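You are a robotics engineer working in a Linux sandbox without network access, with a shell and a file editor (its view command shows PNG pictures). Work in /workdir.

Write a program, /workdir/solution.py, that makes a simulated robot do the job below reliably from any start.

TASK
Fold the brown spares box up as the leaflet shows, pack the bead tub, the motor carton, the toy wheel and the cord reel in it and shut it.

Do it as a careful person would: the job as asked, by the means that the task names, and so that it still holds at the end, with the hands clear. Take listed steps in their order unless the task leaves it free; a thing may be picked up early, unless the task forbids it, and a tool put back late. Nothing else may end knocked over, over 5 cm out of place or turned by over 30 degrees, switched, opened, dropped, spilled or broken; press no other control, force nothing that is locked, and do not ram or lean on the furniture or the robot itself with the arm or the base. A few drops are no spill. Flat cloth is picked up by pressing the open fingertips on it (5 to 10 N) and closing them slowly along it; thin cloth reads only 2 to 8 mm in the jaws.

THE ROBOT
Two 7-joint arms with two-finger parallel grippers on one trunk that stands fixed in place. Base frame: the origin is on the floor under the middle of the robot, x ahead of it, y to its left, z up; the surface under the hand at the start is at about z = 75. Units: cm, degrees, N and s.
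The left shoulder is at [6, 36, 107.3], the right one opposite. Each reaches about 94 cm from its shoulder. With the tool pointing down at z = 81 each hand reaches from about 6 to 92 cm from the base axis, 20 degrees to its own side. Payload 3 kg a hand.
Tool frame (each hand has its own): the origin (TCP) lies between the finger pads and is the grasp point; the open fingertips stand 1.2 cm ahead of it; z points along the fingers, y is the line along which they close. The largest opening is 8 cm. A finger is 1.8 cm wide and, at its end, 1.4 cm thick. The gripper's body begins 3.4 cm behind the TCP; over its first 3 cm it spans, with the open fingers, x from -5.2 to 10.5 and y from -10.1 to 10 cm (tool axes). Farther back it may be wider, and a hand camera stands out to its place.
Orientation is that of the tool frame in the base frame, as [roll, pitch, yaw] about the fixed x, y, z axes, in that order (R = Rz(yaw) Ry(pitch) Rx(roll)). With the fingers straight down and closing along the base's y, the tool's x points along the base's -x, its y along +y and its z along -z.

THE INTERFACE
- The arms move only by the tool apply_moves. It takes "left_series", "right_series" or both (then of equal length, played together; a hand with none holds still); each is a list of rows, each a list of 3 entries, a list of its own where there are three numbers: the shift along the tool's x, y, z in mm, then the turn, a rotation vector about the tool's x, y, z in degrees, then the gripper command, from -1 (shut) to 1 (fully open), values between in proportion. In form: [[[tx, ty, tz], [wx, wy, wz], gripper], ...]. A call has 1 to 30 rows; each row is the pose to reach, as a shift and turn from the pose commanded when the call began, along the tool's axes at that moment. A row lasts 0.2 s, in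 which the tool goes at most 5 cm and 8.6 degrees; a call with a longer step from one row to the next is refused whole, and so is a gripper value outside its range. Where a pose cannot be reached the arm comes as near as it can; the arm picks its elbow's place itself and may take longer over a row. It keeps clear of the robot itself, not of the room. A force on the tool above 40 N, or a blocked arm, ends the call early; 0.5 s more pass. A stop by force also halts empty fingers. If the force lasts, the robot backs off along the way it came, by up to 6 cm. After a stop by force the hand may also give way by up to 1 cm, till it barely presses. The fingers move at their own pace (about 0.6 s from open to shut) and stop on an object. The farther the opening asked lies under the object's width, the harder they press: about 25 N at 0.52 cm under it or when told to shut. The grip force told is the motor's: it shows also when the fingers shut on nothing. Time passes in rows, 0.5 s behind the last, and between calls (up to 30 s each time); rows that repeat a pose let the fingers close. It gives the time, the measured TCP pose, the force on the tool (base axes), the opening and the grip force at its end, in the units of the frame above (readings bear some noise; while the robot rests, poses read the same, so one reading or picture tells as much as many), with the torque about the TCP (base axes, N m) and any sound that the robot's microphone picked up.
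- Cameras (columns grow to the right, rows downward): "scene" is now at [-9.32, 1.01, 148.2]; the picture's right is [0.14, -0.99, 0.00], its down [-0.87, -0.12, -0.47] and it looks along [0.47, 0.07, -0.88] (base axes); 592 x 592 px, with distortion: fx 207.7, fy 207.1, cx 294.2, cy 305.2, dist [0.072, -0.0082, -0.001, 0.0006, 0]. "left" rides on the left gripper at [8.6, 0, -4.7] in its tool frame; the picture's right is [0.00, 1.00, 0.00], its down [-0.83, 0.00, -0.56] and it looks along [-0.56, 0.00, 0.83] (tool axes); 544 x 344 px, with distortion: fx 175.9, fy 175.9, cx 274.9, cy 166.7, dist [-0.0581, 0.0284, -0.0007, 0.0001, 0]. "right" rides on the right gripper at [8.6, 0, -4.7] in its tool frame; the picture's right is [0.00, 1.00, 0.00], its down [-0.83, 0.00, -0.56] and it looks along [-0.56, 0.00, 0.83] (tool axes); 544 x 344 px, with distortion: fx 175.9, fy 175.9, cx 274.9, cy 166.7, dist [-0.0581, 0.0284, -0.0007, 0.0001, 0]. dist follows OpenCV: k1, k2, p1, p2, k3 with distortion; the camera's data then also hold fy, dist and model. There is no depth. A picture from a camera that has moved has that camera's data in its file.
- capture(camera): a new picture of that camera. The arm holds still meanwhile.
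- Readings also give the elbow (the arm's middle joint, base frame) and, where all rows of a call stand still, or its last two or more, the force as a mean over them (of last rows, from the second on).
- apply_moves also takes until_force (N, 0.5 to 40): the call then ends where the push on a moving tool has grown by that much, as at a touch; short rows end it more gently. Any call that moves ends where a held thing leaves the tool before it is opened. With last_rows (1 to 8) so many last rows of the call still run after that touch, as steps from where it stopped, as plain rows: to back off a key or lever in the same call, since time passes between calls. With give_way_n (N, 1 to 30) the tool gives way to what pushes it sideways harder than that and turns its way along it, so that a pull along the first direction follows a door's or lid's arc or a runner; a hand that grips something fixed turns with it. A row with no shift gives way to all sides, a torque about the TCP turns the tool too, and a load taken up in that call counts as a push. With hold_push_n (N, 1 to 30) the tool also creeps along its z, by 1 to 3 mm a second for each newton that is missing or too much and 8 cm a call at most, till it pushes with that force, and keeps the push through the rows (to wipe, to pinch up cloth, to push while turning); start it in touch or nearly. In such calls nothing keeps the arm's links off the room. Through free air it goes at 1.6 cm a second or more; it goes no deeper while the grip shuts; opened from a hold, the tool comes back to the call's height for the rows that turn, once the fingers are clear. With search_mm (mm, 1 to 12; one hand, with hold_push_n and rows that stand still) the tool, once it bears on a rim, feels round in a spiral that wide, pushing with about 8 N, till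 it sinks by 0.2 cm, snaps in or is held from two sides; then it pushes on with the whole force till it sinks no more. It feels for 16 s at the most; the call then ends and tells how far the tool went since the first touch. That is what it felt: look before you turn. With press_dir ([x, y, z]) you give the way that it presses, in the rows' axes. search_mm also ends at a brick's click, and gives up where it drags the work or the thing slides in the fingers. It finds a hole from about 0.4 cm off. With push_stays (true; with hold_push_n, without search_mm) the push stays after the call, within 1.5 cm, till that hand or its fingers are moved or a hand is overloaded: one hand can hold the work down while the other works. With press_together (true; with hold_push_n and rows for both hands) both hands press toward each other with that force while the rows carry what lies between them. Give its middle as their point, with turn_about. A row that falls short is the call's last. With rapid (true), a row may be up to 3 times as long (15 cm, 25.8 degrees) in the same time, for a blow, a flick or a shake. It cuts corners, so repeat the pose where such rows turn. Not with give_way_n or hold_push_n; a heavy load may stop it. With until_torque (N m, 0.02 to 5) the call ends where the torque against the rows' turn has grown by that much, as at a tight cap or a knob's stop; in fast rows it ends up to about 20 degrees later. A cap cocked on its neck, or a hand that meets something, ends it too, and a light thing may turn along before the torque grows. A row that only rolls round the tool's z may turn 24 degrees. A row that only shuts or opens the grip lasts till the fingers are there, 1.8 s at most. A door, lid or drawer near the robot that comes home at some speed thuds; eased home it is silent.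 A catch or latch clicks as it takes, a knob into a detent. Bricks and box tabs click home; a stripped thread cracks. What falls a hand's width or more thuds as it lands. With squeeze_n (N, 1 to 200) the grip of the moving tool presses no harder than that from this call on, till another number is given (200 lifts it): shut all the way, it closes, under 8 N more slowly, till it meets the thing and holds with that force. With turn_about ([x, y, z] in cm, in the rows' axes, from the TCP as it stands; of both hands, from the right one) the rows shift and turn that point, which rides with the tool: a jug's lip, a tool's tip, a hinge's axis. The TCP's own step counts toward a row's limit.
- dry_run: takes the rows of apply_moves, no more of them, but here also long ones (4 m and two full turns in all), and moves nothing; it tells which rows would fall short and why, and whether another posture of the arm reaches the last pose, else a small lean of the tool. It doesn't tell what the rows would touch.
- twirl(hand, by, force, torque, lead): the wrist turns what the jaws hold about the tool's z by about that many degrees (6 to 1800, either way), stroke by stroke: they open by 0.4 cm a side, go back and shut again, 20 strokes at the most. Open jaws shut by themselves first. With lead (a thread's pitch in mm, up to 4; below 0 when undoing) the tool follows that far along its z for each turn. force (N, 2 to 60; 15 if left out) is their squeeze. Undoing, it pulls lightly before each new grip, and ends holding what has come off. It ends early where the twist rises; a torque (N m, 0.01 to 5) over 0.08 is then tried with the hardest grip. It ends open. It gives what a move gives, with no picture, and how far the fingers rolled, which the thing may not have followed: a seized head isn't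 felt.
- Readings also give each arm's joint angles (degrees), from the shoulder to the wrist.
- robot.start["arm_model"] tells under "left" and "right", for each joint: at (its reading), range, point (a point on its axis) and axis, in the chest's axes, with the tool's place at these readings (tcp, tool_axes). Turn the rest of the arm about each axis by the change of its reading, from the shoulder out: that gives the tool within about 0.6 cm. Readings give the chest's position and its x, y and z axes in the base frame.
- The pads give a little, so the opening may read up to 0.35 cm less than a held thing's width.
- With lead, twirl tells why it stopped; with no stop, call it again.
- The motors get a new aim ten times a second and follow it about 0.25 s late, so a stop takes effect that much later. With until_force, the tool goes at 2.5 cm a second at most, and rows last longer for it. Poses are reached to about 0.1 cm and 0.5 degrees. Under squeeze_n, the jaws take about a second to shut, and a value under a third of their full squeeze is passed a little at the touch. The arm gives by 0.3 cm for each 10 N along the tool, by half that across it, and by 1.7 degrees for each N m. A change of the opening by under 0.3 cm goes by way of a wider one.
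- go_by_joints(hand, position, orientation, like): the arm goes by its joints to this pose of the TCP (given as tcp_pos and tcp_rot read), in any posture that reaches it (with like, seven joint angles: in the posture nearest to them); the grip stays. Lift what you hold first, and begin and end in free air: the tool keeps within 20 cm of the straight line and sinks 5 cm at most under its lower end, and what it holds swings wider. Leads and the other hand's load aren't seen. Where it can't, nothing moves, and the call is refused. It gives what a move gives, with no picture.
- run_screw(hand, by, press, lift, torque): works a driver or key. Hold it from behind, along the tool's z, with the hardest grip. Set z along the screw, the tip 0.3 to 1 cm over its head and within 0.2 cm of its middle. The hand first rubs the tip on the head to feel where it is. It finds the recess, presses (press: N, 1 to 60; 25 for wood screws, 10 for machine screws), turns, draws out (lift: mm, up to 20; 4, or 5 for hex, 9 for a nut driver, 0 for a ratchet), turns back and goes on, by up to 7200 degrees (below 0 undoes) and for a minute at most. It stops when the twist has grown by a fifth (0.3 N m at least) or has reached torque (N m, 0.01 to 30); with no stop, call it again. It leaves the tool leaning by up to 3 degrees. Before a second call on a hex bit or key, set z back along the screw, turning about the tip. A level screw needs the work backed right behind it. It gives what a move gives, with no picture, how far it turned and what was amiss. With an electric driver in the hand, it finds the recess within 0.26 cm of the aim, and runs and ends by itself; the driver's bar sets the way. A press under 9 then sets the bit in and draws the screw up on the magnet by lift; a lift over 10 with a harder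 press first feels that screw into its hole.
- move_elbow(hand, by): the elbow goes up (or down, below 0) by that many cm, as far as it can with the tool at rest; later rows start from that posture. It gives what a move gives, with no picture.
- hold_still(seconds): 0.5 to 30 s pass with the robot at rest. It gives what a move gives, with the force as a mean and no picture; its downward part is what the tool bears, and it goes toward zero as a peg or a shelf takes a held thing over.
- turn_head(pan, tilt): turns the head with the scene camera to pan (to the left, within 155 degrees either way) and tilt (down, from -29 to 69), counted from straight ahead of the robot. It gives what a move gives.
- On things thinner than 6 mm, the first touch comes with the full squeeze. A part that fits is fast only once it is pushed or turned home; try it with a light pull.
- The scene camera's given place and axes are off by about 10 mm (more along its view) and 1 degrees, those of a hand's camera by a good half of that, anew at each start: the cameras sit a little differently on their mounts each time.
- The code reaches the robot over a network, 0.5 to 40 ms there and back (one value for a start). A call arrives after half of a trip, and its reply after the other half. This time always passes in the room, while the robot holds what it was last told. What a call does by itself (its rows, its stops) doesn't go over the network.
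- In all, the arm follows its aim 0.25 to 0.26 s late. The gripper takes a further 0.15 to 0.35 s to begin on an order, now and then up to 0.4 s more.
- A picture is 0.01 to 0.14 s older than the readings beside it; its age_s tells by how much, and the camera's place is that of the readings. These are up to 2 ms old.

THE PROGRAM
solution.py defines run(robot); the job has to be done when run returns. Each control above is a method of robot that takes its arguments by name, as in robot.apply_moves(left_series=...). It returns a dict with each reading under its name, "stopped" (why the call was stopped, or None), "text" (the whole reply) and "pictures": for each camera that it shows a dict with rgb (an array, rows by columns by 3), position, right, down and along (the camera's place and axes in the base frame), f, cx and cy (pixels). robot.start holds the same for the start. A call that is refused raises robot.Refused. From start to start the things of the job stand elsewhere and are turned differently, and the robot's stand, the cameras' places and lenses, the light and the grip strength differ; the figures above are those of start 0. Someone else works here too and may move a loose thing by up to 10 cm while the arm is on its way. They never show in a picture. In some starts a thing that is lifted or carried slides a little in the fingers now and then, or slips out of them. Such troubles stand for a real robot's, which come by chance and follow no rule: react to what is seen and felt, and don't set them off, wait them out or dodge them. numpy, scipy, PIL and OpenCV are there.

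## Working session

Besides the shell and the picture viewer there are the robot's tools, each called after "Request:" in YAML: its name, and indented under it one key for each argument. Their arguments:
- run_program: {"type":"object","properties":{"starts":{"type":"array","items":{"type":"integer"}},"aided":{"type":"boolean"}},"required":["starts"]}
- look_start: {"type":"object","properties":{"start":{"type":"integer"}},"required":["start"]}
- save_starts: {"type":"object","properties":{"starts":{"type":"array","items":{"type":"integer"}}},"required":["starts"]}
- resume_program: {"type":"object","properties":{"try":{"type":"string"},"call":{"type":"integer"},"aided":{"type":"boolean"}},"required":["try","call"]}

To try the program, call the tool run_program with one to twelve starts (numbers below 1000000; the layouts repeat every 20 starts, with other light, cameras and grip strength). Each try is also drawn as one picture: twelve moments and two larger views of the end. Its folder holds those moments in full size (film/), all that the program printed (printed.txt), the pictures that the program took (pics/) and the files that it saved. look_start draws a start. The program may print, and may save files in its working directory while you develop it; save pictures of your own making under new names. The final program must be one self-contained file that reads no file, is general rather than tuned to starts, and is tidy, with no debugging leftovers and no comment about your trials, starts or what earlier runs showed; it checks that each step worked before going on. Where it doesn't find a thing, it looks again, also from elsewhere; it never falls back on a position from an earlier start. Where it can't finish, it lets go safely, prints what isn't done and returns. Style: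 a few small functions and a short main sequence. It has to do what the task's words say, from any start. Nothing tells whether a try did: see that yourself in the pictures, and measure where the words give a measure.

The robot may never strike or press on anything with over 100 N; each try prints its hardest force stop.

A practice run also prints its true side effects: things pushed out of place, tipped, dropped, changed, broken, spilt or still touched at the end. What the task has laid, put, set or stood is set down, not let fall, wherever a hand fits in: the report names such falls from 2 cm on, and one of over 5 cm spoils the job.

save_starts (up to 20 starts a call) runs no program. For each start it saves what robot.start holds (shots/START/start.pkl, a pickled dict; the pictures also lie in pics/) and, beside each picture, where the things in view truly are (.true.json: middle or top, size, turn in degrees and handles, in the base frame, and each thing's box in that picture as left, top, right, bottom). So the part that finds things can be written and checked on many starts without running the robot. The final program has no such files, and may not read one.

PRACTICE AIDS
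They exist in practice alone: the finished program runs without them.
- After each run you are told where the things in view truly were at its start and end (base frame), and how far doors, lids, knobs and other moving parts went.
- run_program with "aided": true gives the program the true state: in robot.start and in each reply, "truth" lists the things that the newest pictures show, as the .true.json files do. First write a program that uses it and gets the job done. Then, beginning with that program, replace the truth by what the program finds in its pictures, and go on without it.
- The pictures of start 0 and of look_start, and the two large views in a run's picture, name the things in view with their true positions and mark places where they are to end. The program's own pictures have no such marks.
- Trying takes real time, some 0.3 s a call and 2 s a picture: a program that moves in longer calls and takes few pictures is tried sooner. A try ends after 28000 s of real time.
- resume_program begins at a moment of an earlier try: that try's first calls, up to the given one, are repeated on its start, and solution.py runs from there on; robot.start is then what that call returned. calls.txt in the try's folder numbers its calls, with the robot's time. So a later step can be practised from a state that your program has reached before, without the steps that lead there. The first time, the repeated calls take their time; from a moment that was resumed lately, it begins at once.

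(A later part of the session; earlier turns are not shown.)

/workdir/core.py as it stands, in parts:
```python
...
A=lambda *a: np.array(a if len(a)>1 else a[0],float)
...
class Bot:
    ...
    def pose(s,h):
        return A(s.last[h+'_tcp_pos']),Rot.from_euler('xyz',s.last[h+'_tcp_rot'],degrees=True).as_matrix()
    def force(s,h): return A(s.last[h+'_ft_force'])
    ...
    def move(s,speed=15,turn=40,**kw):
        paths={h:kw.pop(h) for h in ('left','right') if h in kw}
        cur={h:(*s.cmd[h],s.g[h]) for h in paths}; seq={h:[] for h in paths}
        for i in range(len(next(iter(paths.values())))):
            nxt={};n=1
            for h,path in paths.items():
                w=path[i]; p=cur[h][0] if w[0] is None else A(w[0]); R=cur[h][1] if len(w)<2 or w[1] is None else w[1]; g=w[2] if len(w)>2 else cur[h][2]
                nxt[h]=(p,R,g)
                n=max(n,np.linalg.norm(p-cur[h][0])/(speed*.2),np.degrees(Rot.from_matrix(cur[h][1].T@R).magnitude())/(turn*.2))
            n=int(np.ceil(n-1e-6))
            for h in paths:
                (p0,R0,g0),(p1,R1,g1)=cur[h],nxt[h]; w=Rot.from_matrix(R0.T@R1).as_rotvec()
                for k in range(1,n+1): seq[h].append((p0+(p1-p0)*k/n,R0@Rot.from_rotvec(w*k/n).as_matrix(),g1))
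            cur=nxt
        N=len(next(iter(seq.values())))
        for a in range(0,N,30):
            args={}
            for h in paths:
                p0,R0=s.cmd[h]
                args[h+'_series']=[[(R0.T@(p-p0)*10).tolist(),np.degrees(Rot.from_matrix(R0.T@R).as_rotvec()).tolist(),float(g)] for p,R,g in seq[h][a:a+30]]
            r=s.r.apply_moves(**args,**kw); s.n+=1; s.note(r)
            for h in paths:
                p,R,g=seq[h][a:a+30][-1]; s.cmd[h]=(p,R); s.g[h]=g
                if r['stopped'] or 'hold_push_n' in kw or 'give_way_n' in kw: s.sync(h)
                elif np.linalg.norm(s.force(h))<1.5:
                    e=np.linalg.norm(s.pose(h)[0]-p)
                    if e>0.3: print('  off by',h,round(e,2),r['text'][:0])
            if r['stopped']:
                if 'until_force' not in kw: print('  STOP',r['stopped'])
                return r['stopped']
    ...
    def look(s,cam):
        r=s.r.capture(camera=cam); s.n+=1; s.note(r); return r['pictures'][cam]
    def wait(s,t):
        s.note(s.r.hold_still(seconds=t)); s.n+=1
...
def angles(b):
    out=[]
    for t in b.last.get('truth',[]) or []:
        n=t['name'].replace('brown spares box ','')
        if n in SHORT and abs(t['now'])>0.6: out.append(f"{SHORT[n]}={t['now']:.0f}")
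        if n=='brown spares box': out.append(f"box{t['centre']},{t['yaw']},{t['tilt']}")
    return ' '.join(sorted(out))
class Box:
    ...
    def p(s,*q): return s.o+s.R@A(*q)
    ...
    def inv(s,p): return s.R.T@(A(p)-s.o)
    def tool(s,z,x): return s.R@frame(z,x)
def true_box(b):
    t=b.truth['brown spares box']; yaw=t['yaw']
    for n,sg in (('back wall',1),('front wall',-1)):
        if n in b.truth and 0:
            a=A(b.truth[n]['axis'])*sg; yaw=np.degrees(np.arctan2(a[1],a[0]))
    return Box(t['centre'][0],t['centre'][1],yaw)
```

View /workdir/runs/006_start12/film.png

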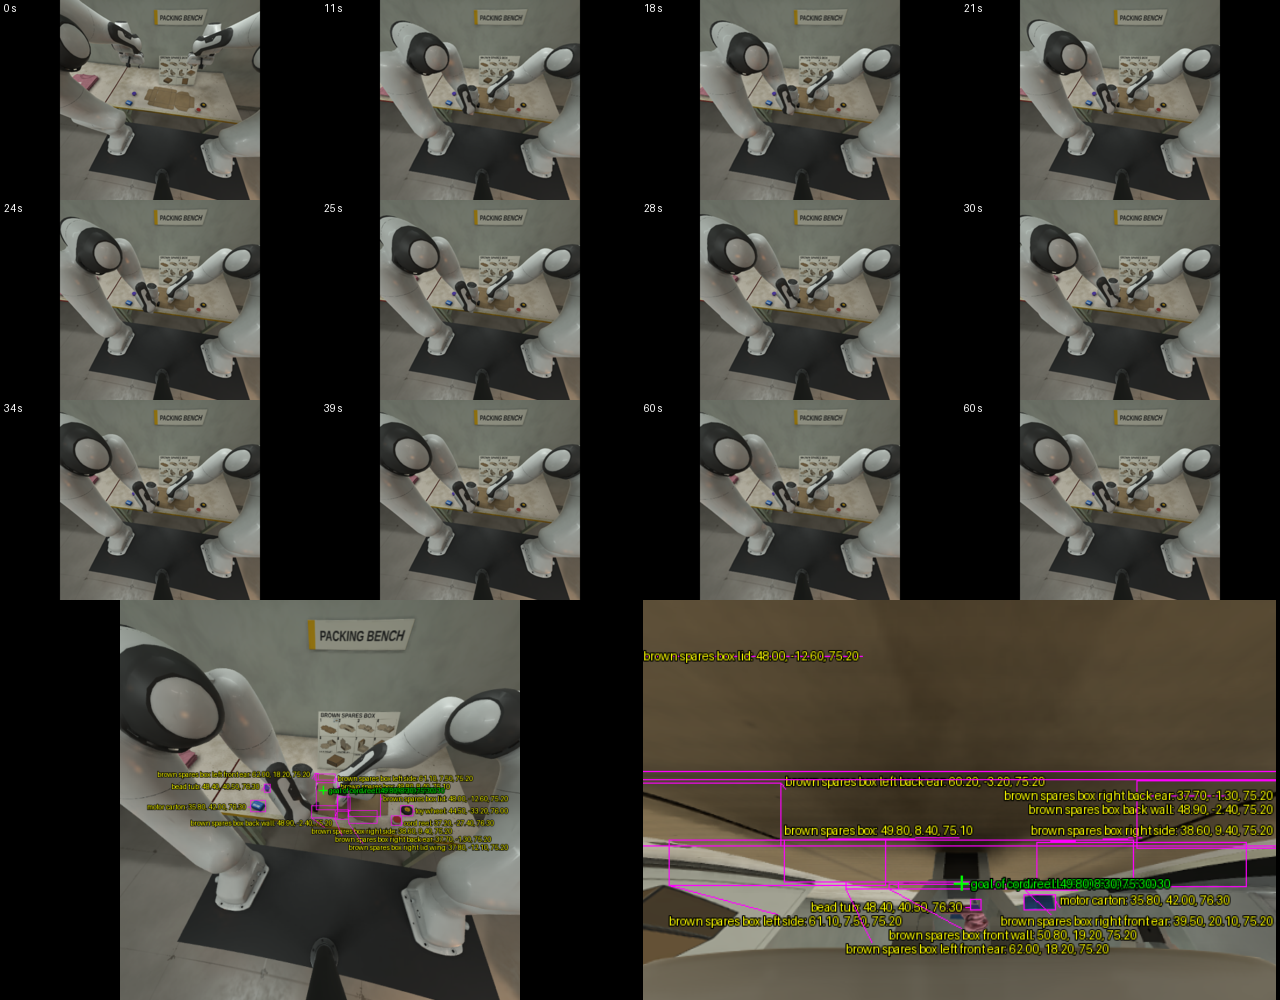

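```bash
cd /workdir; cat > e1.py <<'E'
def run(robot):
    b=Bot(robot); B=true_box(b); t0=time.time()
    def rep(tag,h='left'):
        print(b.n,tag,'p',B.inv(b.pose(h)[0]),'F',B.R.T@A(b.last.get(h+'_mean force',b.force(h))),angles(b),b.last['t'])
    DN=(0,0,-1)
    Rr=B.tool(DN,(1,0,0)); Rl=B.tool(DN,(1,0,0))
    b.move(right=[(B.p(-5,18,12),Rr,1),(B.p(-5,18,1.8),)],left=[(B.p(15.5,0,20),Rl,-1),(B.p(15.5,0,1.6),)])
    b.look('left')
    print(b.move(right=[(None,)]*8,hold_push_n=20,push_stays=True)); rep('held','right')
    print(b.move(left=[(None,)]*8,hold_push_n=3)); rep('table')
    z=1.27
    b.move(left=[(B.p(15.5,0,z),),(None,),(None,)]); rep('up')
    for u in [15.1,14.9,14.8,14.7]:
        b.move(left=[(B.p(u,0,z),),(None,),(None,)],speed=1); rep(u)
    def at(a,r=5.15): 
        return A(8.65+.9+r*np.cos(np.radians(a))+.15*np.sin(np.radians(a)),0,z+min(r*np.sin(np.radians(a)),3.3))
    for a in [5,10,20,30,45]:
        b.move(left=[(B.p(at(a)),),(None,),(None,)],speed=3); rep(a)
    b.look('left')
    for u in [11.5,9.7,14,9.7,8.5,14,7,14,5.5,14]:
        b.move(left=[(B.p(u,0,4.6),),(None,),(None,),(None,)],speed=4); rep(u)
    b.look('left')
    b.wait(5); rep('rel5')
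    b.wait(15); rep('rel20')
E
cat core.py e1.py > solution.py
```

```text
(no output)
```

Request:
run_program:
  starts: [12]
  aided: true

```text
start 12: the program ran to its end; ended at 67 s after 28 calls; force stops 0; side effects: spares back is still touched; spares lid is still touched; picture: runs/007_start12/film.png
truly, at the start (base frame, cm): brown spares box middle [49.7, 8.2, 75.1], turned 175.0 degrees; bead tub middle [48.4, 40.5, 76.3], turned 13.0 degrees; brown spares box inside top [49.7, 8.0, 75.3], turned 175.0 degrees; motor carton middle [35.8, 42.0, 76.3], turned 74.0 degrees; toy wheel middle [44.5, -33.2, 76.0], turned -82.0 degrees; cord reel middle [37.2, -27.4, 76.3], turned 156.0 degrees; leaflet middle [79.8, -4.1, 88.3], turned -86.0 degrees; brown spares box left lid wing middle [58.0, -14.0, 75.1], turned to 0.0 degrees (shut 90.0, open 0.0); brown spares box inner wall middle [51.1, 24.9, 75.1], turned to -0.0 degrees (shut 90.0, open 0.0); brown spares box left back ear middle [60.0, -3.5, 75.1], turned to 0.0 degrees (shut 90.0, open 0.0); brown spares box wall top middle [50.9, 22.0, 75.1], turned to -0.0 degrees (shut 90.0, open 0.0); brown spares box lid flap middle [47.0, -22.6, 75.1], turned to 0.0 degrees (shut 90.0, open 0.0); brown spares box lid middle [47.9, -12.8, 75.1], turned to 0.0 degrees (shut 90.0, open 0.0); brown spares box left front ear middle [61.9, 18.0, 75.1], turned to -0.0 degrees (shut 90.0, open 0.0); brown spares box front wall middle [50.6, 19.0, 75.1], turned to -0.0 degrees (shut 90.0, open 0.0); brown spares box back wall middle [48.8, -2.6, 75.1], turned to -0.0 degrees (shut 90.0, open 0.0)
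truly, at the end (base frame, cm): brown spares box middle [49.8, 8.3, 75.2], turned 175.0 degrees; bead tub middle [48.4, 40.5, 76.3], turned 13.0 degrees; brown spares box inside top [49.8, 8.1, 75.3], turned 175.0 degrees; motor carton middle [35.8, 42.0, 76.3], turned 74.0 degrees; toy wheel middle [44.5, -33.2, 76.0], turned -82.0 degrees; cord reel middle [37.2, -27.4, 76.3], turned 156.0 degrees; brown spares box right side middle [38.5, 9.3, 75.2], turned to 0.3 degrees (shut 90.0, open 0.0); brown spares box lid middle [48.0, -12.7, 75.1], turned to 0.1 degrees (shut 90.0, open 0.0); brown spares box left lid wing middle [58.1, -14.0, 75.2], turned to 0.2 degrees (shut 90.0, open 0.0); brown spares box back wall middle [48.9, -2.5, 75.1], turned to -0.1 degrees (shut 90.0, open 0.0); brown spares box left back ear middle [60.1, -3.4, 75.1], turned to 0.0 degrees (shut 90.0, open 0.0); brown spares box right back ear middle [37.6, -1.4, 75.2], turned to -0.0 degrees (shut 90.0, open 0.0); brown spares box right front ear middle [39.5, 20.0, 75.2], turned to -0.0 degrees (shut 90.0, open 0.0); brown spares box lid flap middle [47.1, -22.5, 75.1], turned to 0.1 degrees (shut 90.0, open 0.0); brown spares box right lid wing middle [37.7, -12.2, 75.2], turned to 0.1 degrees (shut 90.0, open 0.0); brown spares box front wall middle [50.8, 19.1, 75.2], turned to -0.0 degrees (shut 90.0, open 0.0)
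truly, parts that move: brown spares box left lid wing turns from 90 (shut) to 0 (open) degrees: 0 at the start, 0 to 0.2 on the way, 0.2 at the end; brown spares box inner wall turns from 90 (shut) to 0 (open) degrees: -0 at the start, -0 to -0 on the way, -0 at the end; brown spares box left back ear turns from 90 (shut) to 0 (open) degrees: 0 at the start, 0 to 0 on the way, 0 at the end; brown spares box wall top turns from 90 (shut) to 0 (open) degrees: -0 at the start, -0 to -0 on the way, -0 at the end; brown spares box lid flap turns from 90 (shut) to 0 (open) degrees: 0 at the start, 0 to 0.1 on the way, 0.1 at the end; brown spares box lid turns from 90 (shut) to 0 (open) degrees: 0 at the start, 0 to 0.1 on the way, 0.1 at the end; brown spares box left front ear turns from 90 (shut) to 0 (open) degrees: -0 at the start, -0 to -0 on the way, -0 at the end; brown spares box front wall turns from 90 (shut) to 0 (open) degrees: -0 at the start, -0 to -0 on the way, -0 at the end
None
3 held p [-4.96 17.82  1.51] F [ 3.92  3.88 17.78] box[49.7, 8.2, 75.2],175.0,0 6.7
None
4 table p [15.56  0.13  1.24] F [-0.33 -0.45  2.01] box[49.7, 8.2, 75.2],175.0,0 8.9
5 up p [15.44  0.01  1.26] F [ 0.19 -0.09 -0.06] box[49.7, 8.3, 75.2],175.0,0 10.0
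6 15.1 p [15.12 -0.11  1.3 ] F [-0.23  0.04  0.04] box[49.7, 8.3, 75.2],175.0,0 11.3
7 14.9 p [14.87 -0.04  1.27] F [-0.03 -0.37  0.52] box[49.7, 8.3, 75.2],175.0,0 12.5
8 14.8 p [14.8  -0.01  1.29] F [ 1.51 -0.42  0.05] box[49.7, 8.3, 75.2],175.0,0 13.6
9 14.7 p [14.79 -0.01  1.29] F [ 1.74 -0.4   0.03] box[49.7, 8.3, 75.2],175.0,0 14.8
10 5 p [14.65  0.04  1.62] F [ 0.61 -0.19  0.17] box[49.8, 8.3, 75.2],175.0,0 15.9
11 10 p [14.57 -0.    2.16] F [ 0.19 -0.02  0.06] box[49.8, 8.3, 75.2],175.0,0 17.0
12 20 p [14.34 -0.04  3.08] F [-0.22  0.2   0.25] box[49.8, 8.3, 75.2],175.0,0 18.4
13 30 p [14.09 -0.06  3.93] F [-0.24 -0.19 -0.23] box[49.8, 8.3, 75.2],175.0,0 19.7
14 45 p [13.29 -0.07  4.56] F [0.02 0.07 0.23] box[49.8, 8.3, 75.2],175.0,0 21.0
16 11.5 p [11.49 -0.07  4.62] F [0.01 0.11 0.21] box[49.8, 8.3, 75.2],175.0,0 22.8
17 9.7 p [ 9.77 -0.01  4.64] F [-0.35  0.03  0.2 ] box[49.8, 8.3, 75.2],175.0,0 24.5
18 14 p [14.06 -0.03  4.6 ] F [0.18 0.03 0.01] box[49.8, 8.3, 75.2],175.0,0 26.9
19 9.7 p [ 9.58 -0.09  4.61] F [-0.07  0.05 -0.18] box[49.8, 8.3, 75.2],175.0,0 29.2
20 8.5 p [ 8.46 -0.09  4.63] F [ 0.11 -0.25 -0.02] box[49.8, 8.3, 75.2],175.0,0 30.8
21 14 p [13.96  0.08  4.65] F [0.17 0.45 0.06] box[49.8, 8.3, 75.2],175.0,0 33.3
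22 7 p [7.08 0.12 4.54] F [-0.37  0.27 -0.32] box[49.8, 8.3, 75.2],175.0,0 36.2
23 14 p [13.9   0.1   4.57] F [ 0.29  0.05 -0.08] box[49.8, 8.3, 75.2],175.0,0 39.1
24 5.5 p [ 5.41 -0.03  4.69] F [-0.23  0.54  0.01] box[49.8, 8.3, 75.2],175.0,0 42.5
25 14 p [13.96 -0.07  4.6 ] F [ 0.21 -0.06  0.03] box[49.8, 8.3, 75.2],175.0,0 45.8
27 rel5 p [13.96 -0.07  4.6 ] F [0.03 0.02 0.02] box[49.8, 8.3, 75.2],175.0,0 51.4
28 rel20 p [13.96 -0.07  4.6 ] F [-0.03 -0.04  0.02] box[49.8, 8.3, 75.2],175.0,0 67.0
```

```bash
cd /workdir; cat > e1.py <<'E'
def run(robot):
    b=Bot(robot); B=true_box(b); t0=time.time()
    def rep(tag,h='left'):
        print(b.n,tag,'p',B.inv(b.pose(h)[0]),'F',B.R.T@A(b.last.get(h+'_mean force',b.force(h))),angles(b),b.last['t'])
    DN=(0,0,-1)
    Rr=B.tool(DN,(1,0,0)); Rl=B.tool(DN,(1,0,0))
    b.move(right=[(B.p(-5,16,12),Rr,1),(B.p(-5,16,1.8),)],left=[(B.p(15.5,0,20),Rl,-1),(B.p(15.5,0,1.6),)])
    b.look('left')
    print(b.move(right=[(None,)]*8,hold_push_n=25,push_stays=True)); rep('held','right')
    for F in [4,8]:
        b.move(left=[(B.p(15.5,0,2.5),),(B.p(15.3,0,1.5),)])
        b.move(left=[(None,)]*7,hold_push_n=3); rep('table')
        z=1.24
        b.move(left=[(B.p(14.9,0,z),),(None,),(None,)],speed=1); rep('up')
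        b.move(left=[(None,)]*8,hold_push_n=F,press_dir=[-1,0,0]); rep('press')
        p=b.cmd['left'][0]
        b.move(left=[(p+A(0,0,.5),),(None,),(None,)],speed=1,hold_push_n=F,press_dir=[-1,0,0]); rep('lift')
        if b.truth['right side']['now']>2: break
    else: return
    b.look('left')
    def at(a,r=5.15): 
        return A(8.65+.9+r*np.cos(np.radians(a))+.15*np.sin(np.radians(a)),0,z+min(r*np.sin(np.radians(a)),3.3))
    for a in [10,20,30,45]:
        b.move(left=[(B.p(at(a)),),(None,),(None,)],speed=3); rep(a)
    b.look('left')
    for u in [11.5,9.7,14,9.7,8.5,14,7,14,5.5,14]:
        b.move(left=[(B.p(u,0,4.6),),(None,),(None,),(None,)],speed=6); rep(u)
    b.look('left')
    b.wait(5); rep('rel5')
    b.wait(15); rep('rel20')
E
cat core.py e1.py > solution.py
```

```text
(no output)
```

Request:
run_program:
  starts: [12]
  aided: true

```text
start 12: the program ran to its end; ended at 70 s after 32 calls; force stops 0; side effects: spares back is still touched; spares lid is still touched; picture: runs/008_start12/film.png
truly, at the start (base frame, cm): brown spares box middle [49.7, 8.2, 75.1], turned 175.0 degrees; bead tub middle [48.4, 40.5, 76.3], turned 13.0 degrees; brown spares box inside top [49.7, 8.0, 75.3], turned 175.0 degrees; motor carton middle [35.8, 42.0, 76.3], turned 74.0 degrees; toy wheel middle [44.5, -33.2, 76.0], turned -82.0 degrees; cord reel middle [37.2, -27.4, 76.3], turned 156.0 degrees; leaflet middle [79.8, -4.1, 88.3], turned -86.0 degrees; brown spares box left lid wing middle [58.0, -14.0, 75.1], turned to 0.0 degrees (shut 90.0, open 0.0); brown spares box inner wall middle [51.1, 24.9, 75.1], turned to -0.0 degrees (shut 90.0, open 0.0); brown spares box left back ear middle [60.0, -3.5, 75.1],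 turned to 0.0 degrees (shut 90.0, open 0.0); brown spares box wall top middle [50.9, 22.0, 75.1], turned to -0.0 degrees (shut 90.0, open 0.0); brown spares box lid flap middle [47.0, -22.6, 75.1], turned to 0.0 degrees (shut 90.0, open 0.0); brown spares box lid middle [47.9, -12.8, 75.1], turned to 0.0 degrees (shut 90.0, open 0.0); brown spares box left front ear middle [61.9, 18.0, 75.1], turned to -0.0 degrees (shut 90.0, open 0.0); brown spares box front wall middle [50.6, 19.0, 75.1], turned to -0.0 degrees (shut 90.0, open 0.0); brown spares box back wall middle [48.8, -2.6, 75.1], turned to -0.0 degrees (shut 90.0, open 0.0)
truly, at the end (base frame, cm): brown spares box middle [50.2, 8.3, 75.2], turned 174.0 degrees; bead tub middle [48.4, 40.5, 76.3], turned 13.0 degrees; brown spares box inside top [50.2, 8.2, 75.3], turned 174.0 degrees; motor carton middle [35.8, 42.0, 76.3], turned 74.0 degrees; toy wheel middle [44.5, -33.2, 76.0], turned -82.0 degrees; cord reel middle [37.2, -27.4, 76.3], turned 156.0 degrees; brown spares box right side middle [38.9, 9.4, 75.2], turned to 1.1 degrees (shut 90.0, open 0.0); brown spares box back wall middle [49.1, -2.5, 75.1], turned to -0.0 degrees (shut 90.0, open 0.0); brown spares box lid middle [48.1, -12.7, 75.1], turned to 0.0 degrees (shut 90.0, open 0.0); brown spares box left lid wing middle [58.3, -14.0, 75.2], turned to 0.2 degrees (shut 90.0, open 0.0); brown spares box left back ear middle [60.4, -3.5, 75.2], turned to 1.2 degrees (shut 90.0, open 0.0); brown spares box right back ear middle [37.9, -1.3, 75.3], turned to 1.2 degrees (shut 90.0, open 0.0); brown spares box right front ear middle [40.0, 20.1, 75.2], turned to 0.0 degrees (shut 90.0, open 0.0); brown spares box lid flap middle [47.2, -22.5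, 75.1], turned to 0.1 degrees (shut 90.0, open 0.0); brown spares box right lid wing middle [37.9, -12.0, 75.2], turned to 0.1 degrees (shut 90.0, open 0.0); brown spares box left side middle [61.5, 7.2, 75.2], turned to 0.0 degrees (shut 90.0, open 0.0)
truly, parts that move: brown spares box left lid wing turns from 90 (shut) to 0 (open) degrees: 0 at the start, 0 to 0.2 on the way, 0.2 at the end; brown spares box inner wall turns from 90 (shut) to 0 (open) degrees: -0 at the start, -0 to -0 on the way, -0 at the end; brown spares box left back ear turns from 90 (shut) to 0 (open) degrees: 0 at the start, 0 to 1.3 on the way, 1.2 at the end; brown spares box wall top turns from 90 (shut) to 0 (open) degrees: -0 at the start, -0 to -0 on the way, 0 at the end; brown spares box lid flap turns from 90 (shut) to 0 (open) degrees: 0 at the start, 0 to 0.1 on the way, 0.1 at the end; brown spares box lid turns from 90 (shut) to 0 (open) degrees: 0 at the start, 0 to 0.1 on the way, 0 at the end; brown spares box left front ear turns from 90 (shut) to 0 (open) degrees: -0 at the start, -0 to -0 on the way, -0 at the end; brown spares box front wall turns from 90 (shut) to 0 (open) degrees: -0 at the start, -0.1 to -0 on the way, -0 at the end
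.7
5 table p [15.27  0.19  1.23] F [ 0.3  -0.32  1.51] box[49.7, 8.2, 75.2],175.0,0 9.6
6 up p [14.94 -0.14  1.24] F [-0.27  0.04  0.04] box[49.7, 8.2, 75.2],175.0,0 11.2
7 press p [14.8  -0.16  1.21] F [ 3.35 -1.22  1.74] box[49.7, 8.2, 75.2],175.0,0 13.3
8 lift p [14.48 -0.16  1.74] F [-0.34  0.16  0.2 ] RS=1 box[49.8, 8.3, 75.2],175.0,0 14.8
10 table p [15.32  0.05  1.24] F [ 0.1  -0.53  1.98] RS=1 box[49.8, 8.3, 75.2],175.0,0 17.8
11 up p [14.96 -0.06  1.26] F [-0.03 -0.03  0.1 ] RS=1 box[49.8, 8.3, 75.2],175.0,0 19.4
12 press p [14.55 -0.12  1.23] F [ 4.99 -0.99  1.75] RS=1 box[50.0, 8.3, 75.2],175.0,0 21.5
13 lift p [14.31 -0.19  1.51] F [ 6.27 -2.26 -0.69] LBE=1 RS=3 box[50.2, 8.3, 75.2],174.0,1 23.1
15 10 p [14.52  0.12  2.32] F [-0.06  0.38 -0.06] LBE=1 RBE=1 RS=1 box[50.2, 8.3, 75.2],174.0,0 24.4
  off by left 0.35 
16 20 p [14.19  0.09  3.23] F [0.28 0.14 0.33] LBE=1 RBE=1 RS=1 box[50.2, 8.3, 75.2],174.0,0 25.8
17 30 p [13.93  0.08  4.04] F [ 0.01  0.03 -0.21] LBE=1 RBE=1 RS=1 box[50.2, 8.3, 75.2],174.0,0 27.1
  off by left 0.37 
18 45 p [13.1   0.03  4.85] F [-0.    0.15  0.23] LBE=1 RBE=1 RS=1 box[50.2, 8.3, 75.2],174.0,0 28.4
  off by left 0.33 
20 11.5 p [11.4   0.04  4.91] F [-0.29  0.   -0.06] LBE=1 RBE=1 RS=1 box[50.2, 8.3, 75.2],174.0,0 30.0
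21 9.7 p [9.66 0.01 4.84] F [0.09 0.09 0.01] LBE=1 RBE=1 RS=1 box[50.2, 8.3, 75.2],174.0,0 31.6
  off by left 0.35 
22 14 p [13.86  0.01  4.92] F [ 0.19  0.19 -0.06] LBE=1 RBE=1 RS=1 box[50.2, 8.3, 75.2],174.0,0 33.5
23 9.7 p [9.65 0.13 4.94] F [-0.08 -0.17 -0.1 ] LBE=1 RBE=1 RS=1 box[50.2, 8.3, 75.2],174.0,0 35.4
  off by left 0.4 
24 8.5 p [8.45 0.07 4.99] F [-0.37 -0.06  0.02] LBE=1 RBE=1 RS=1 box[50.2, 8.3, 75.2],174.0,0 36.8
  off by left 0.33 
25 14 p [13.8   0.01  4.86] F [-0.09  0.02  0.2 ] LBE=1 RBE=1 RS=1 box[50.2, 8.3, 75.2],174.0,0 38.9
  off by left 0.3 
26 7 p [6.77 0.03 4.8 ] F [-0.43 -0.14  0.13] LBE=1 RBE=1 RS=1 box[50.2, 8.3, 75.2],174.0,0 41.2
  off by left 0.41 
27 14 p [13.77  0.15  4.9 ] F [-0.2   0.02  0.13] LBE=1 RBE=1 RS=1 box[50.2, 8.3, 75.2],174.0,0 43.6
  off by left 0.37 
28 5.5 p [5.45 0.22 4.9 ] F [-0.41 -0.36  0.19] LBE=1 RBE=1 RS=1 box[50.2, 8.3, 75.2],174.0,0 46.3
29 14 p [13.82  0.15  4.77] F [ 0.15 -0.08 -0.33] LBE=1 RBE=1 RS=1 box[50.2, 8.3, 75.2],174.0,0 49.0
31 rel5 p [13.82  0.15  4.77] F [ 0.09 -0.05  0.01] LBE=1 RBE=1 RS=1 box[50.2, 8.3, 75.2],174.0,0 54.6
32 rel20 p [13.82  0.15  4.77] F [ 0.   -0.03  0.02] LBE=1 RBE=1 RS=1 box[50.2, 8.3, 75.2],174.0,0 70.1
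```

```bash
cd /workdir; python3 - <<'E'
s=open('core.py').read()
s=s.replace("""                    if e>0.3: print('  off by',h,round(e,2),r['text'][:0])
""","""                    if e>0.6: print('  off by',h,round(e,2),r['text'][-300:])
                    if e>0.2: s.cmd[h]=(s.pose(h)[0],R if e<0.6 else s.pose(h)[1])
""")
open('core.py','w').write(s)
E
cat > e1.py <<'E'
def run(robot):
    b=Bot(robot); B=true_box(b); t0=time.time()
    def rep(tag,h='left'):
        print(b.n,tag,'p',B.inv(b.pose(h)[0]),'F',B.R.T@A(b.last.get(h+'_mean force',b.force(h))),angles(b),b.last['t'])
    DN=(0,0,-1)
    Rr=B.tool(DN,(1,0,0)); Rl=B.tool(DN,(1,0,0))
    b.move(right=[(B.p(-11,3,12),Rr,1),(B.p(-11,3,1.8),)],left=[(B.p(15.5,0,20),Rl,-1),(B.p(15.5,0,1.6),)])
    b.look('left')
    print(b.move(right=[(None,)]*8,hold_push_n=28,push_stays=True)); rep('held','right')
    for F in [6,10]:
        b.move(left=[(B.p(15.3,0,1.5),)])
        b.move(left=[(None,)]*7,hold_push_n=3); rep('table')
        z=1.24
        b.move(left=[(B.p(14.9,0,z),),(None,),(None,)],speed=1); rep('up')
        b.move(left=[(None,)]*8,hold_push_n=F,press_dir=[-1,0,0]); rep('press')
        p=b.cmd['left'][0]
        b.move(left=[(p+A(0,0,1),),(None,),(None,)],speed=1,hold_push_n=F,press_dir=[-1,0,0]); rep('lift')
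        if b.truth['right side']['now']>4: break
    else: return
    b.look('left')
    for u,z in [(13.5,2.3),(12,3),(11,4)]:
        b.move(left=[(B.p(u,0,z),),(None,),(None,)],speed=3); rep(u)
    b.look('left')
    for u in [11,15,9.7,14,8.5,14,7,14,5.5,14]:
        b.move(left=[(B.p(u,0,4.6),),(None,),(None,),(None,)],speed=6); rep(u)
    b.look('left')
    b.wait(5); rep('rel5')
    b.wait(15); rep('rel20')
E
cat core.py e1.py > solution.py
```

```text
(no output)
```

Request:
run_program:
  starts: [12]
  aided: true

```text
start 12: the program ran to its end; ended at 23 s after 13 calls; force stops 0; side effects: spares right side is still touched; spares left side is still touched; spares left back ear is still touched; picture: runs/009_start12/film.png
truly, at the start (base frame, cm): brown spares box middle [49.7, 8.2, 75.1], turned 175.0 degrees; bead tub middle [48.4, 40.5, 76.3], turned 13.0 degrees; brown spares box inside top [49.7, 8.0, 75.3], turned 175.0 degrees; motor carton middle [35.8, 42.0, 76.3], turned 74.0 degrees; toy wheel middle [44.5, -33.2, 76.0], turned -82.0 degrees; cord reel middle [37.2, -27.4, 76.3], turned 156.0 degrees; leaflet middle [79.8, -4.1, 88.3], turned -86.0 degrees; brown spares box left lid wing middle [58.0, -14.0, 75.1], turned to 0.0 degrees (shut 90.0, open 0.0); brown spares box inner wall middle [51.1, 24.9, 75.1], turned to -0.0 degrees (shut 90.0, open 0.0); brown spares box left back ear middle [60.0, -3.5, 75.1], turned to 0.0 degrees (shut 90.0, open 0.0); brown spares box wall top middle [50.9, 22.0, 75.1], turned to -0.0 degrees (shut 90.0, open 0.0); brown spares box lid flap middle [47.0, -22.6, 75.1], turned to 0.0 degrees (shut 90.0, open 0.0); brown spares box lid middle [47.9, -12.8, 75.1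], turned to 0.0 degrees (shut 90.0, open 0.0); brown spares box left front ear middle [61.9, 18.0, 75.1], turned to -0.0 degrees (shut 90.0, open 0.0); brown spares box front wall middle [50.6, 19.0, 75.1], turned to -0.0 degrees (shut 90.0, open 0.0); brown spares box back wall middle [48.8, -2.6, 75.1], turned to -0.0 degrees (shut 90.0, open 0.0)
truly, at the end (base frame, cm): brown spares box middle [50.1, 8.4, 75.5], turned 175.0 degrees; bead tub middle [48.4, 40.5, 76.3], turned 13.0 degrees; brown spares box inside top [50.1, 8.2, 75.6], turned 175.0 degrees; motor carton middle [35.8, 42.0, 76.3], turned 74.0 degrees; toy wheel middle [44.5, -33.2, 76.0], turned -82.0 degrees; cord reel middle [37.2, -27.4, 76.3], turned 156.0 degrees; brown spares box left side middle [61.4, 7.4, 75.1], turned to 2.2 degrees (shut 90.0, open 0.0); brown spares box right side middle [38.8, 9.4, 75.9], turned to 0.1 degrees (shut 90.0, open 0.0); brown spares box left back ear middle [60.4, -3.3, 75.1], turned to 0.1 degrees (shut 90.0, open 0.0); brown spares box right back ear middle [37.9, -1.3, 75.9], turned to 0.0 degrees (shut 90.0, open 0.0); brown spares box right front ear middle [39.8, 20.1, 75.9], turned to -0.0 degrees (shut 90.0, open 0.0); brown spares box back wall middle [49.2, -2.4, 75.5], turned to 0.8 degrees (shut 90.0, open 0.0); brown spares box left front ear middle [62.3, 18.1, 75.2], turned to 0.1 degrees (shut 90.0, open 0.0); brown spares box front wall middle [51.1, 19.2, 75.5], turned to 0.1 degrees (shut 90.0, open 0.0); brown spares box left lid wing middle [58.4, -13.9, 75.3], turned to 0.2 degrees (shut 90.0, open 0.0); brown spares box wall top middle [51.3, 22.2, 75.5], turned to -0.0 degrees (shut 90.0, open 0.0)
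truly, parts that move: brown spares box left lid wing turns from 90 (shut) to 0 (open) degrees: 0 at the start, 0 to 0.2 on the way, 0.2 at the end; brown spares box inner wall turns from 90 (shut) to 0 (open) degrees: -0 at the start, -0 to -0 on the way, -0 at the end; brown spares box left back ear turns from 90 (shut) to 0 (open) degrees: 0 at the start, 0 to 0.2 on the way, 0.1 at the end; brown spares box wall top turns from 90 (shut) to 0 (open) degrees: -0 at the start, -0 to -0 on the way, -0 at the end; brown spares box lid flap turns from 90 (shut) to 0 (open) degrees: 0 at the start, 0 to 0 on the way, 0 at the end; brown spares box lid turns from 90 (shut) to 0 (open) degrees: 0 at the start, 0 to 0 on the way, 0 at the end; brown spares box left front ear turns from 90 (shut) to 0 (open) degrees: -0 at the start, -0 to 0.1 on the way, 0.1 at the end; brown spares box front wall turns from 90 (shut) to 0 (open) degrees: -0 at the start, -0 to 0.1 on the way, 0.1 at the end
None
3 held p [-11.04   2.77   1.49] F [ 5.65  4.98 22.69] box[49.8, 8.3, 75.1],175.0,0 6.7
5 table p [15.32  0.17  1.23] F [ 0.93 -0.16  2.07] box[49.8, 8.3, 75.1],175.0,0 9.4
6 up p [14.96 -0.14  1.29] F [-0.17 -0.26 -0.08] box[49.8, 8.3, 75.1],175.0,0 10.9
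7 press p [14.62 -0.2   1.29] F [ 3.97 -0.48  0.75] box[49.9, 8.4, 75.2],175.0,0 13.1
8 lift p [14.53 -0.21  2.22] F [ 4.87 -0.89 -0.55] BW=1 LS=2 box[50.0, 8.4, 75.5],175.0,2 15.0
10 table p [15.11  0.1   1.24] F [-0.22 -0.81  2.06] box[50.0, 8.4, 75.1],175.0,0 17.7
11 up p [14.93 -0.1   1.26] F [-0.11 -0.04 -0.39] box[50.0, 8.4, 75.1],175.0,0 19.0
12 press p [14.51 -0.11  1.24] F [7.66 0.12 2.29] box[50.0, 8.4, 75.1],175.0,0 21.2
13 lift p [14.41 -0.08  2.08] F [ 9.36 -1.22 -0.31] BW=1 LS=2 box[50.1, 8.4, 75.5],175.0,2 23.1
```

```bash
cd /workdir; python3 - <<'E'
s=open('e1.py').read()
s=s.replace("Rr=B.tool(DN,(1,0,0))","Rr=B.tool(DN,(-1,0,0))").replace("(B.p(-11,3,12),Rr,1),(B.p(-11,3,1.8),)","(B.p(-7,1,20),B.tool(DN,(0,1,0)),1),(B.p(-7,1,10),Rr,1),(B.p(-7,1,1.8),)").replace("left=[(B.p(15.5,0,20),Rl,-1),","left=[(B.p(15.5,0,20),Rl,-1),(None,),")
open('e1.py','w').write(s)
E
cat core.py e1.py > solution.py
```

```text
(no output)
```

Request:
run_program:
  starts: [12]
  aided: true

```text
start 12: the program ran to its end; ended at 26 s after 14 calls; force stops 1, the hardest at 40 N; side effects: spares is still touched; picture: runs/010_start12/film.png
truly, at the start (base frame, cm): brown spares box middle [49.7, 8.2, 75.1], turned 175.0 degrees; bead tub middle [48.4, 40.5, 76.3], turned 13.0 degrees; brown spares box inside top [49.7, 8.0, 75.3], turned 175.0 degrees; motor carton middle [35.8, 42.0, 76.3], turned 74.0 degrees; toy wheel middle [44.5, -33.2, 76.0], turned -82.0 degrees; cord reel middle [37.2, -27.4, 76.3], turned 156.0 degrees; leaflet middle [79.8, -4.1, 88.3], turned -86.0 degrees; brown spares box left lid wing middle [58.0, -14.0, 75.1], turned to 0.0 degrees (shut 90.0, open 0.0); brown spares box inner wall middle [51.1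, 24.9, 75.1], turned to -0.0 degrees (shut 90.0, open 0.0); brown spares box left back ear middle [60.0, -3.5, 75.1], turned to 0.0 degrees (shut 90.0, open 0.0); brown spares box wall top middle [50.9, 22.0, 75.1], turned to -0.0 degrees (shut 90.0, open 0.0); brown spares box lid flap middle [47.0, -22.6, 75.1], turned to 0.0 degrees (shut 90.0, open 0.0); brown spares box lid middle [47.9, -12.8, 75.1], turned to 0.0 degrees (shut 90.0, open 0.0); brown spares box left front ear middle [61.9, 18.0, 75.1], turned to -0.0 degrees (shut 90.0, open 0.0); brown spares box front wall middle [50.6, 19.0, 75.1], turned to -0.0 degrees (shut 90.0, open 0.0); brown spares box back wall middle [48.8, -2.6, 75.1], turned to -0.0 degrees (shut 90.0, open 0.0)
truly, at the end (base frame, cm): brown spares box middle [51.7, 8.0, 75.1], turned 174.0 degrees; bead tub middle [48.4, 40.5, 76.3], turned 13.0 degrees; brown spares box inside top [51.7, 7.8, 75.3], turned 174.0 degrees; motor carton middle [35.8, 42.0, 76.3], turned 74.0 degrees; toy wheel middle [44.5, -33.2, 76.0], turned -82.0 degrees; cord reel middle [37.2, -27.4, 76.3], turned 156.0 degrees; brown spares box right side middle [40.5, 9.1, 75.2], turned to 0.6 degrees (shut 90.0, open 0.0); brown spares box left side middle [63.0, 6.9, 75.2], turned to 0.7 degrees (shut 90.0, open 0.0); brown spares box right back ear middle [39.4, -1.6, 75.2], turned to 0.0 degrees (shut 90.0, open 0.0); brown spares box back wall middle [50.7, -2.8, 75.2], turned to 0.1 degrees (shut 90.0, open 0.0); brown spares box right front ear middle [41.5, 19.8, 75.2], turned to 0.0 degrees (shut 90.0, open 0.0); brown spares box left back ear middle [61.9, -3.8, 75.2], turned to 0.1 degrees (shut 90.0, open 0.0); brown spares box front wall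 middle [52.8, 18.8, 75.2], turned to 0.0 degrees (shut 90.0, open 0.0); brown spares box left front ear middle [64.0, 17.6, 75.2], turned to 0.0 degrees (shut 90.0, open 0.0); brown spares box wall top middle [53.1, 21.8, 75.2], turned to -0.0 degrees (shut 90.0, open 0.0); brown spares box inner wall middle [53.3, 24.7, 75.2], turned to -0.0 degrees (shut 90.0, open 0.0)
truly, parts that move: brown spares box left lid wing turns from 90 (shut) to 0 (open) degrees: 0 at the start, 0 to 0 on the way, 0 at the end; brown spares box inner wall turns from 90 (shut) to 0 (open) degrees: -0 at the start, -0 to -0 on the way, -0 at the end; brown spares box left back ear turns from 90 (shut) to 0 (open) degrees: 0 at the start, 0 to 0.1 on the way, 0.1 at the end; brown spares box wall top turns from 90 (shut) to 0 (open) degrees: -0 at the start, -0 to -0 on the way, -0 at the end; brown spares box lid flap turns from 90 (shut) to 0 (open) degrees: 0 at the start, 0 to 0 on the way, 0 at the end; brown spares box lid turns from 90 (shut) to 0 (open) degrees: 0 at the start, 0 to 0 on the way, 0 at the end; brown spares box left front ear turns from 90 (shut) to 0 (open) degrees: -0 at the start, -0 to -0 on the way, 0 at the end; brown spares box front wall turns from 90 (shut) to 0 (open) degrees: -0 at the start, -0 to -0 on the way, 0 at the end
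None
4 held p [-6.95  0.73  1.5 ] F [ 5.22  5.96 23.03] box[49.8, 8.3, 75.1],175.0,0 9.7
6 table p [15.33  0.05  1.24] F [ 0.62 -0.59  2.4 ] box[49.8, 8.3, 75.1],175.0,0 12.4
  STOP stopped in row 3 (left hand): the force on the tool passed its limit at 40 N (the readings are from after the stop); the commanded pose is now the measured one
7 up p [15.22  0.03  1.24] F [ 0.62 -0.59  2.4 ] box[49.8, 8.3, 75.1],175.0,0 13.3
8 press p [14.4   0.01  1.25] F [ 2.09 -0.41  0.72] box[50.1, 8.3, 75.1],175.0,0 15.5
9 lift p [13.44  0.01  2.19] F [-0.07 -0.17 -0.31] RS=1 box[50.2, 8.2, 75.1],175.0,0 17.4
11 table p [15.43 -0.01  1.24] F [ 0.19 -0.43  2.28] RS=1 box[50.2, 8.2, 75.1],175.0,0 20.1
12 up p [14.86 -0.05  1.27] F [-0.19  0.15  0.26] RS=1 box[50.2, 8.2, 75.1],175.0,0 21.6
13 press p [13.37 -0.06  1.25] F [ 2.73 -0.02  0.07] box[51.1, 8.1, 75.1],175.0,0 23.8
14 lift p [12.45 -0.03  2.3 ] F [0.91 0.03 0.02] LS=1 box[51.7, 8.0, 75.1],174.0,0 25.7
```

```bash
cd /workdir; cat > e1.py <<'E'
def run(robot):
    b=Bot(robot); B=true_box(b); t0=time.time()
    def rep(tag,h='left'):
        print(b.n,tag,'p',B.inv(b.pose(h)[0]),'F',B.R.T@A(b.last.get(h+'_mean force',b.force(h))),angles(b),b.last['t'])
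    DN=(0,0,-1)
    Rr=B.tool(DN,(-1,0,0)); Rl=B.tool(DN,(1,0,0))
    b.move(right=[(B.p(-7,1,20),B.tool(DN,(0,1,0)),1),(B.p(-7,1,10),Rr,1),(B.p(-7,1,1.8),)],left=[(B.p(15.5,0,20),Rl,-1),(None,),(B.p(15.5,0,1.7),)])
    b.look('left')
    print(b.move(right=[(None,)]*8,hold_push_n=25,push_stays=True)); rep('held','right')
    for F in [6,10]:
        b.move(left=[(B.p(15.4,0,1.6),),(B.p(15.1,0,1.33),)],speed=2); rep('hover')
        b.move(left=[(None,)]*8,hold_push_n=F,press_dir=[-1,0,0]); rep('press')
        p=b.cmd['left'][0]
        b.move(left=[(p+A(0,0,1.5),),(None,),(None,)],speed=2,hold_push_n=F,press_dir=[-1,0,0]); rep('lift')
        if b.truth['right side']['now']>4: break
    else: return
    b.look('left')
    for u,z in [(13,3),(12,3),(11,4)]:
        b.move(left=[(B.p(u,0,z),),(None,),(None,)],speed=3); rep(u)
    b.look('left')
    for u in [11,15,9.7,14,8.5,14,7,14,5.5,14]:
        b.move(left=[(B.p(u,0,4.6),),(None,),(None,),(None,)],speed=6); rep(u)
    b.look('left')
    b.wait(5); rep('rel5')
    b.wait(15); rep('rel20')
E
cat core.py e1.py > solution.py
```

```text
(no output)
```

Request:
run_program:
  starts: [12]
  aided: true

```text
start 12: the program ran to its end; ended at 59 s after 28 calls; force stops 0; side effects: spares is still touched; picture: runs/011_start12/film.png
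truly, at the start (base frame, cm): brown spares box middle [49.7, 8.2, 75.1], turned 175.0 degrees; bead tub middle [48.4, 40.5, 76.3], turned 13.0 degrees; brown spares box inside top [49.7, 8.0, 75.3], turned 175.0 degrees; motor carton middle [35.8, 42.0, 76.3], turned 74.0 degrees; toy wheel middle [44.5, -33.2, 76.0], turned -82.0 degrees; cord reel middle [37.2, -27.4, 76.3], turned 156.0 degrees; leaflet middle [79.8, -4.1, 88.3], turned -86.0 degrees; brown spares box left lid wing middle [58.0, -14.0, 75.1], turned to 0.0 degrees (shut 90.0, open 0.0); brown spares box inner wall middle [51.1, 24.9, 75.1], turned to -0.0 degrees (shut 90.0, open 0.0); brown spares box left back ear middle [60.0, -3.5, 75.1], turned to 0.0 degrees (shut 90.0, open 0.0); brown spares box wall top middle [50.9, 22.0, 75.1], turned to -0.0 degrees (shut 90.0, open 0.0); brown spares box lid flap middle [47.0, -22.6, 75.1], turned to 0.0 degrees (shut 90.0, open 0.0); brown spares box lid middle [47.9, -12.8, 75.1], turned to 0.0 degrees (shut 90.0, open 0.0); brown spares box left front ear middle [61.9, 18.0, 75.1], turned to -0.0 degrees (shut 90.0, open 0.0); brown spares box front wall middle [50.6, 19.0, 75.1], turned to -0.0 degrees (shut 90.0, open 0.0); brown spares box back wall middle [48.8, -2.6, 75.1], turned to -0.0 degrees (shut 90.0, open 0.0)
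truly, at the end (base frame, cm): brown spares box middle [50.3, 8.4, 75.1], turned 175.0 degrees; bead tub middle [48.4, 40.5, 76.3], turned 13.0 degrees; brown spares box inside top [50.3, 8.2, 75.3], turned 175.0 degrees; motor carton middle [35.8, 42.0, 76.3], turned 74.0 degrees; toy wheel middle [44.5, -33.2, 76.0], turned -82.0 degrees; cord reel middle [37.2, -27.4, 76.3], turned 156.0 degrees; brown spares box left side middle [61.6, 7.3, 75.2], turned to 0.5 degrees (shut 90.0, open 0.0); brown spares box right side middle [39.1, 9.4, 75.2], turned to 1.9 degrees (shut 90.0, open 0.0); brown spares box left back ear middle [60.6, -3.4, 75.2], turned to 0.1 degrees (shut 90.0, open 0.0); brown spares box right back ear middle [38.1, -1.3, 75.2], turned to 0.0 degrees (shut 90.0, open 0.0); brown spares box back wall middle [49.3, -2.4, 75.1], turned to 0.1 degrees (shut 90.0, open 0.0); brown spares box left front ear middle [62.6, 18.0, 75.2], turned to 0.0 degrees (shut 90.0, open 0.0); brown spares box right front ear middle [40.1, 20.1, 75.2], turned to -0.0 degrees (shut 90.0, open 0.0); brown spares box front wall middle [51.4, 19.1, 75.2], turned to 0.1 degrees (shut 90.0, open 0.0); brown spares box wall top middle [51.7, 22.1, 75.2], turned to -0.0 degrees (shut 90.0, open 0.0); brown spares box inner wall middle [51.9, 25.0, 75.2], turned to -0.0 degrees (shut 90.0, open 0.0)
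truly, parts that move: brown spares box left lid wing turns from 90 (shut) to 0 (open) degrees: 0 at the start, 0 to 0 on the way, 0 at the end; brown spares box inner wall turns from 90 (shut) to 0 (open) degrees: -0 at the start, -0 to -0 on the way, -0 at the end; brown spares box left back ear turns from 90 (shut) to 0 (open) degrees: 0 at the start, 0 to 0.1 on the way, 0.1 at the end; brown spares box wall top turns from 90 (shut) to 0 (open) degrees: -0 at the start, -0 to -0 on the way, -0 at the end; brown spares box lid flap turns from 90 (shut) to 0 (open) degrees: 0 at the start, 0 to 0 on the way, 0 at the end; brown spares box lid turns from 90 (shut) to 0 (open) degrees: 0 at the start, 0 to 0 on the way, 0 at the end; brown spares box left front ear turns from 90 (shut) to 0 (open) degrees: -0 at the start, -0 to -0 on the way, 0 at the end; brown spares box front wall turns from 90 (shut) to 0 (open) degrees: -0 at the start, -0 to 0.1 on the way, 0.1 at the end
0.0, 0.0]
chest position: [-0.04, -0.01, 107.3]
chest axes: [[1.0, 0.0, 0.0003], [0.0, 1.0, 0.0001], [-0.0003, -0.0001, 1.0]]
head pan, tilt: [9.2, 56.8]
16 11 p [11.78 -0.    3.18] F [-0.03 -0.01 -0.31] RS=2 box[50.5, 8.3, 75.1],175.0,0 24.9
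17 15 p [15.07 -0.11  4.65] F [ 0.09  0.21 -0.07] RS=2 box[50.5, 8.3, 75.1],175.0,0 26.7
  off by left 2.27 oint angles: [14.7, 51.2, 28.0, 96.0, -34.6, 41.0, -114.5]
right_elbow: [32.95, -24.6, 121.41]
left joints allow a turn about the tool's z of: [50.0, -20.0]
chest position: [-0.04, -0.01, 107.3]
chest axes: [[1.0, 0.0, 0.0003], [0.0, 1.0, 0.0001], [-0.0003, -0.0001, 1.0]]
head pan, tilt: [9.2, 56.8]
18 9.7 p [11.97  0.    4.72] F [ 0.09  0.21 -0.07] RS=2 box[50.5, 8.3, 75.1],174.0,0 28.0
19 14 p [13.99 -0.05  4.68] F [ 0.22 -0.14  0.07] RS=2 box[50.5, 8.3, 75.1],174.0,0 29.5
  off by left 3.44 oint angles: [14.7, 51.2, 28.0, 96.1, -34.6, 41.0, -114.6]
right_elbow: [32.95, -24.6, 121.41]
left joints allow a turn about the tool's z of: [50.0, -20.0]
chest position: [-0.04, -0.01, 107.3]
chest axes: [[1.0, 0.0, 0.0004], [0.0, 1.0, 0.0001], [-0.0004, -0.0001, 1.0]]
head pan, tilt: [9.2, 56.8]
20 8.5 p [11.94  0.05  4.61] F [ 0.22 -0.14  0.07] RS=2 box[50.5, 8.3, 75.1],174.0,0 30.7
21 14 p [14.02  0.    4.54] F [ 0.17 -0.3  -0.07] RS=2 box[50.4, 8.3, 75.1],174.0,0 32.2
  off by left 4.81 oint angles: [14.7, 51.2, 28.0, 96.1, -34.6, 41.0, -114.5]
right_elbow: [32.95, -24.6, 121.41]
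left joints allow a turn about the tool's z of: [30.0, -10.0]
chest position: [-0.04, -0.01, 107.3]
chest axes: [[1.0, 0.0, 0.0003], [0.0, 1.0, 0.0001], [-0.0003, -0.0001, 1.0]]
head pan, tilt: [9.2, 56.8]
22 7 p [11.81 -0.01  4.55] F [ 0.17 -0.3  -0.07] RS=2 box[50.4, 8.3, 75.1],174.0,0 33.4
23 14 p [14.04 -0.11  4.45] F [0.22 0.17 0.25] RS=2 box[50.4, 8.3, 75.1],174.0,0 34.9
  off by left 6.35 oint angles: [14.7, 51.2, 28.0, 96.1, -34.6, 41.0, -114.5]
right_elbow: [32.95, -24.6, 121.41]
left joints allow a turn about the tool's z of: [50.0, -20.0]
chest position: [-0.04, -0.01, 107.3]
chest axes: [[1.0, 0.0, 0.0004], [0.0, 1.0, 0.0001], [-0.0004, -0.0001, 1.0]]
head pan, tilt: [9.2, 56.8]
24 5.5 p [11.85 -0.14  4.56] F [0.22 0.17 0.25] RS=2 box[50.4, 8.3, 75.1],174.0,0 36.0
25 14 p [14.06  0.19  4.62] F [0.04 0.01 0.2 ] RS=2 box[50.4, 8.3, 75.1],174.0,0 37.5
27 rel5 p [14.05  0.19  4.62] F [-0.1   0.01  0.08] RS=2 box[50.4, 8.3, 75.1],174.0,0 43.1
28 rel20 p [14.06  0.19  4.62] F [-0.05 -0.08  0.03] RS=2 box[50.3, 8.4, 75.1],175.0,0 58.7
```

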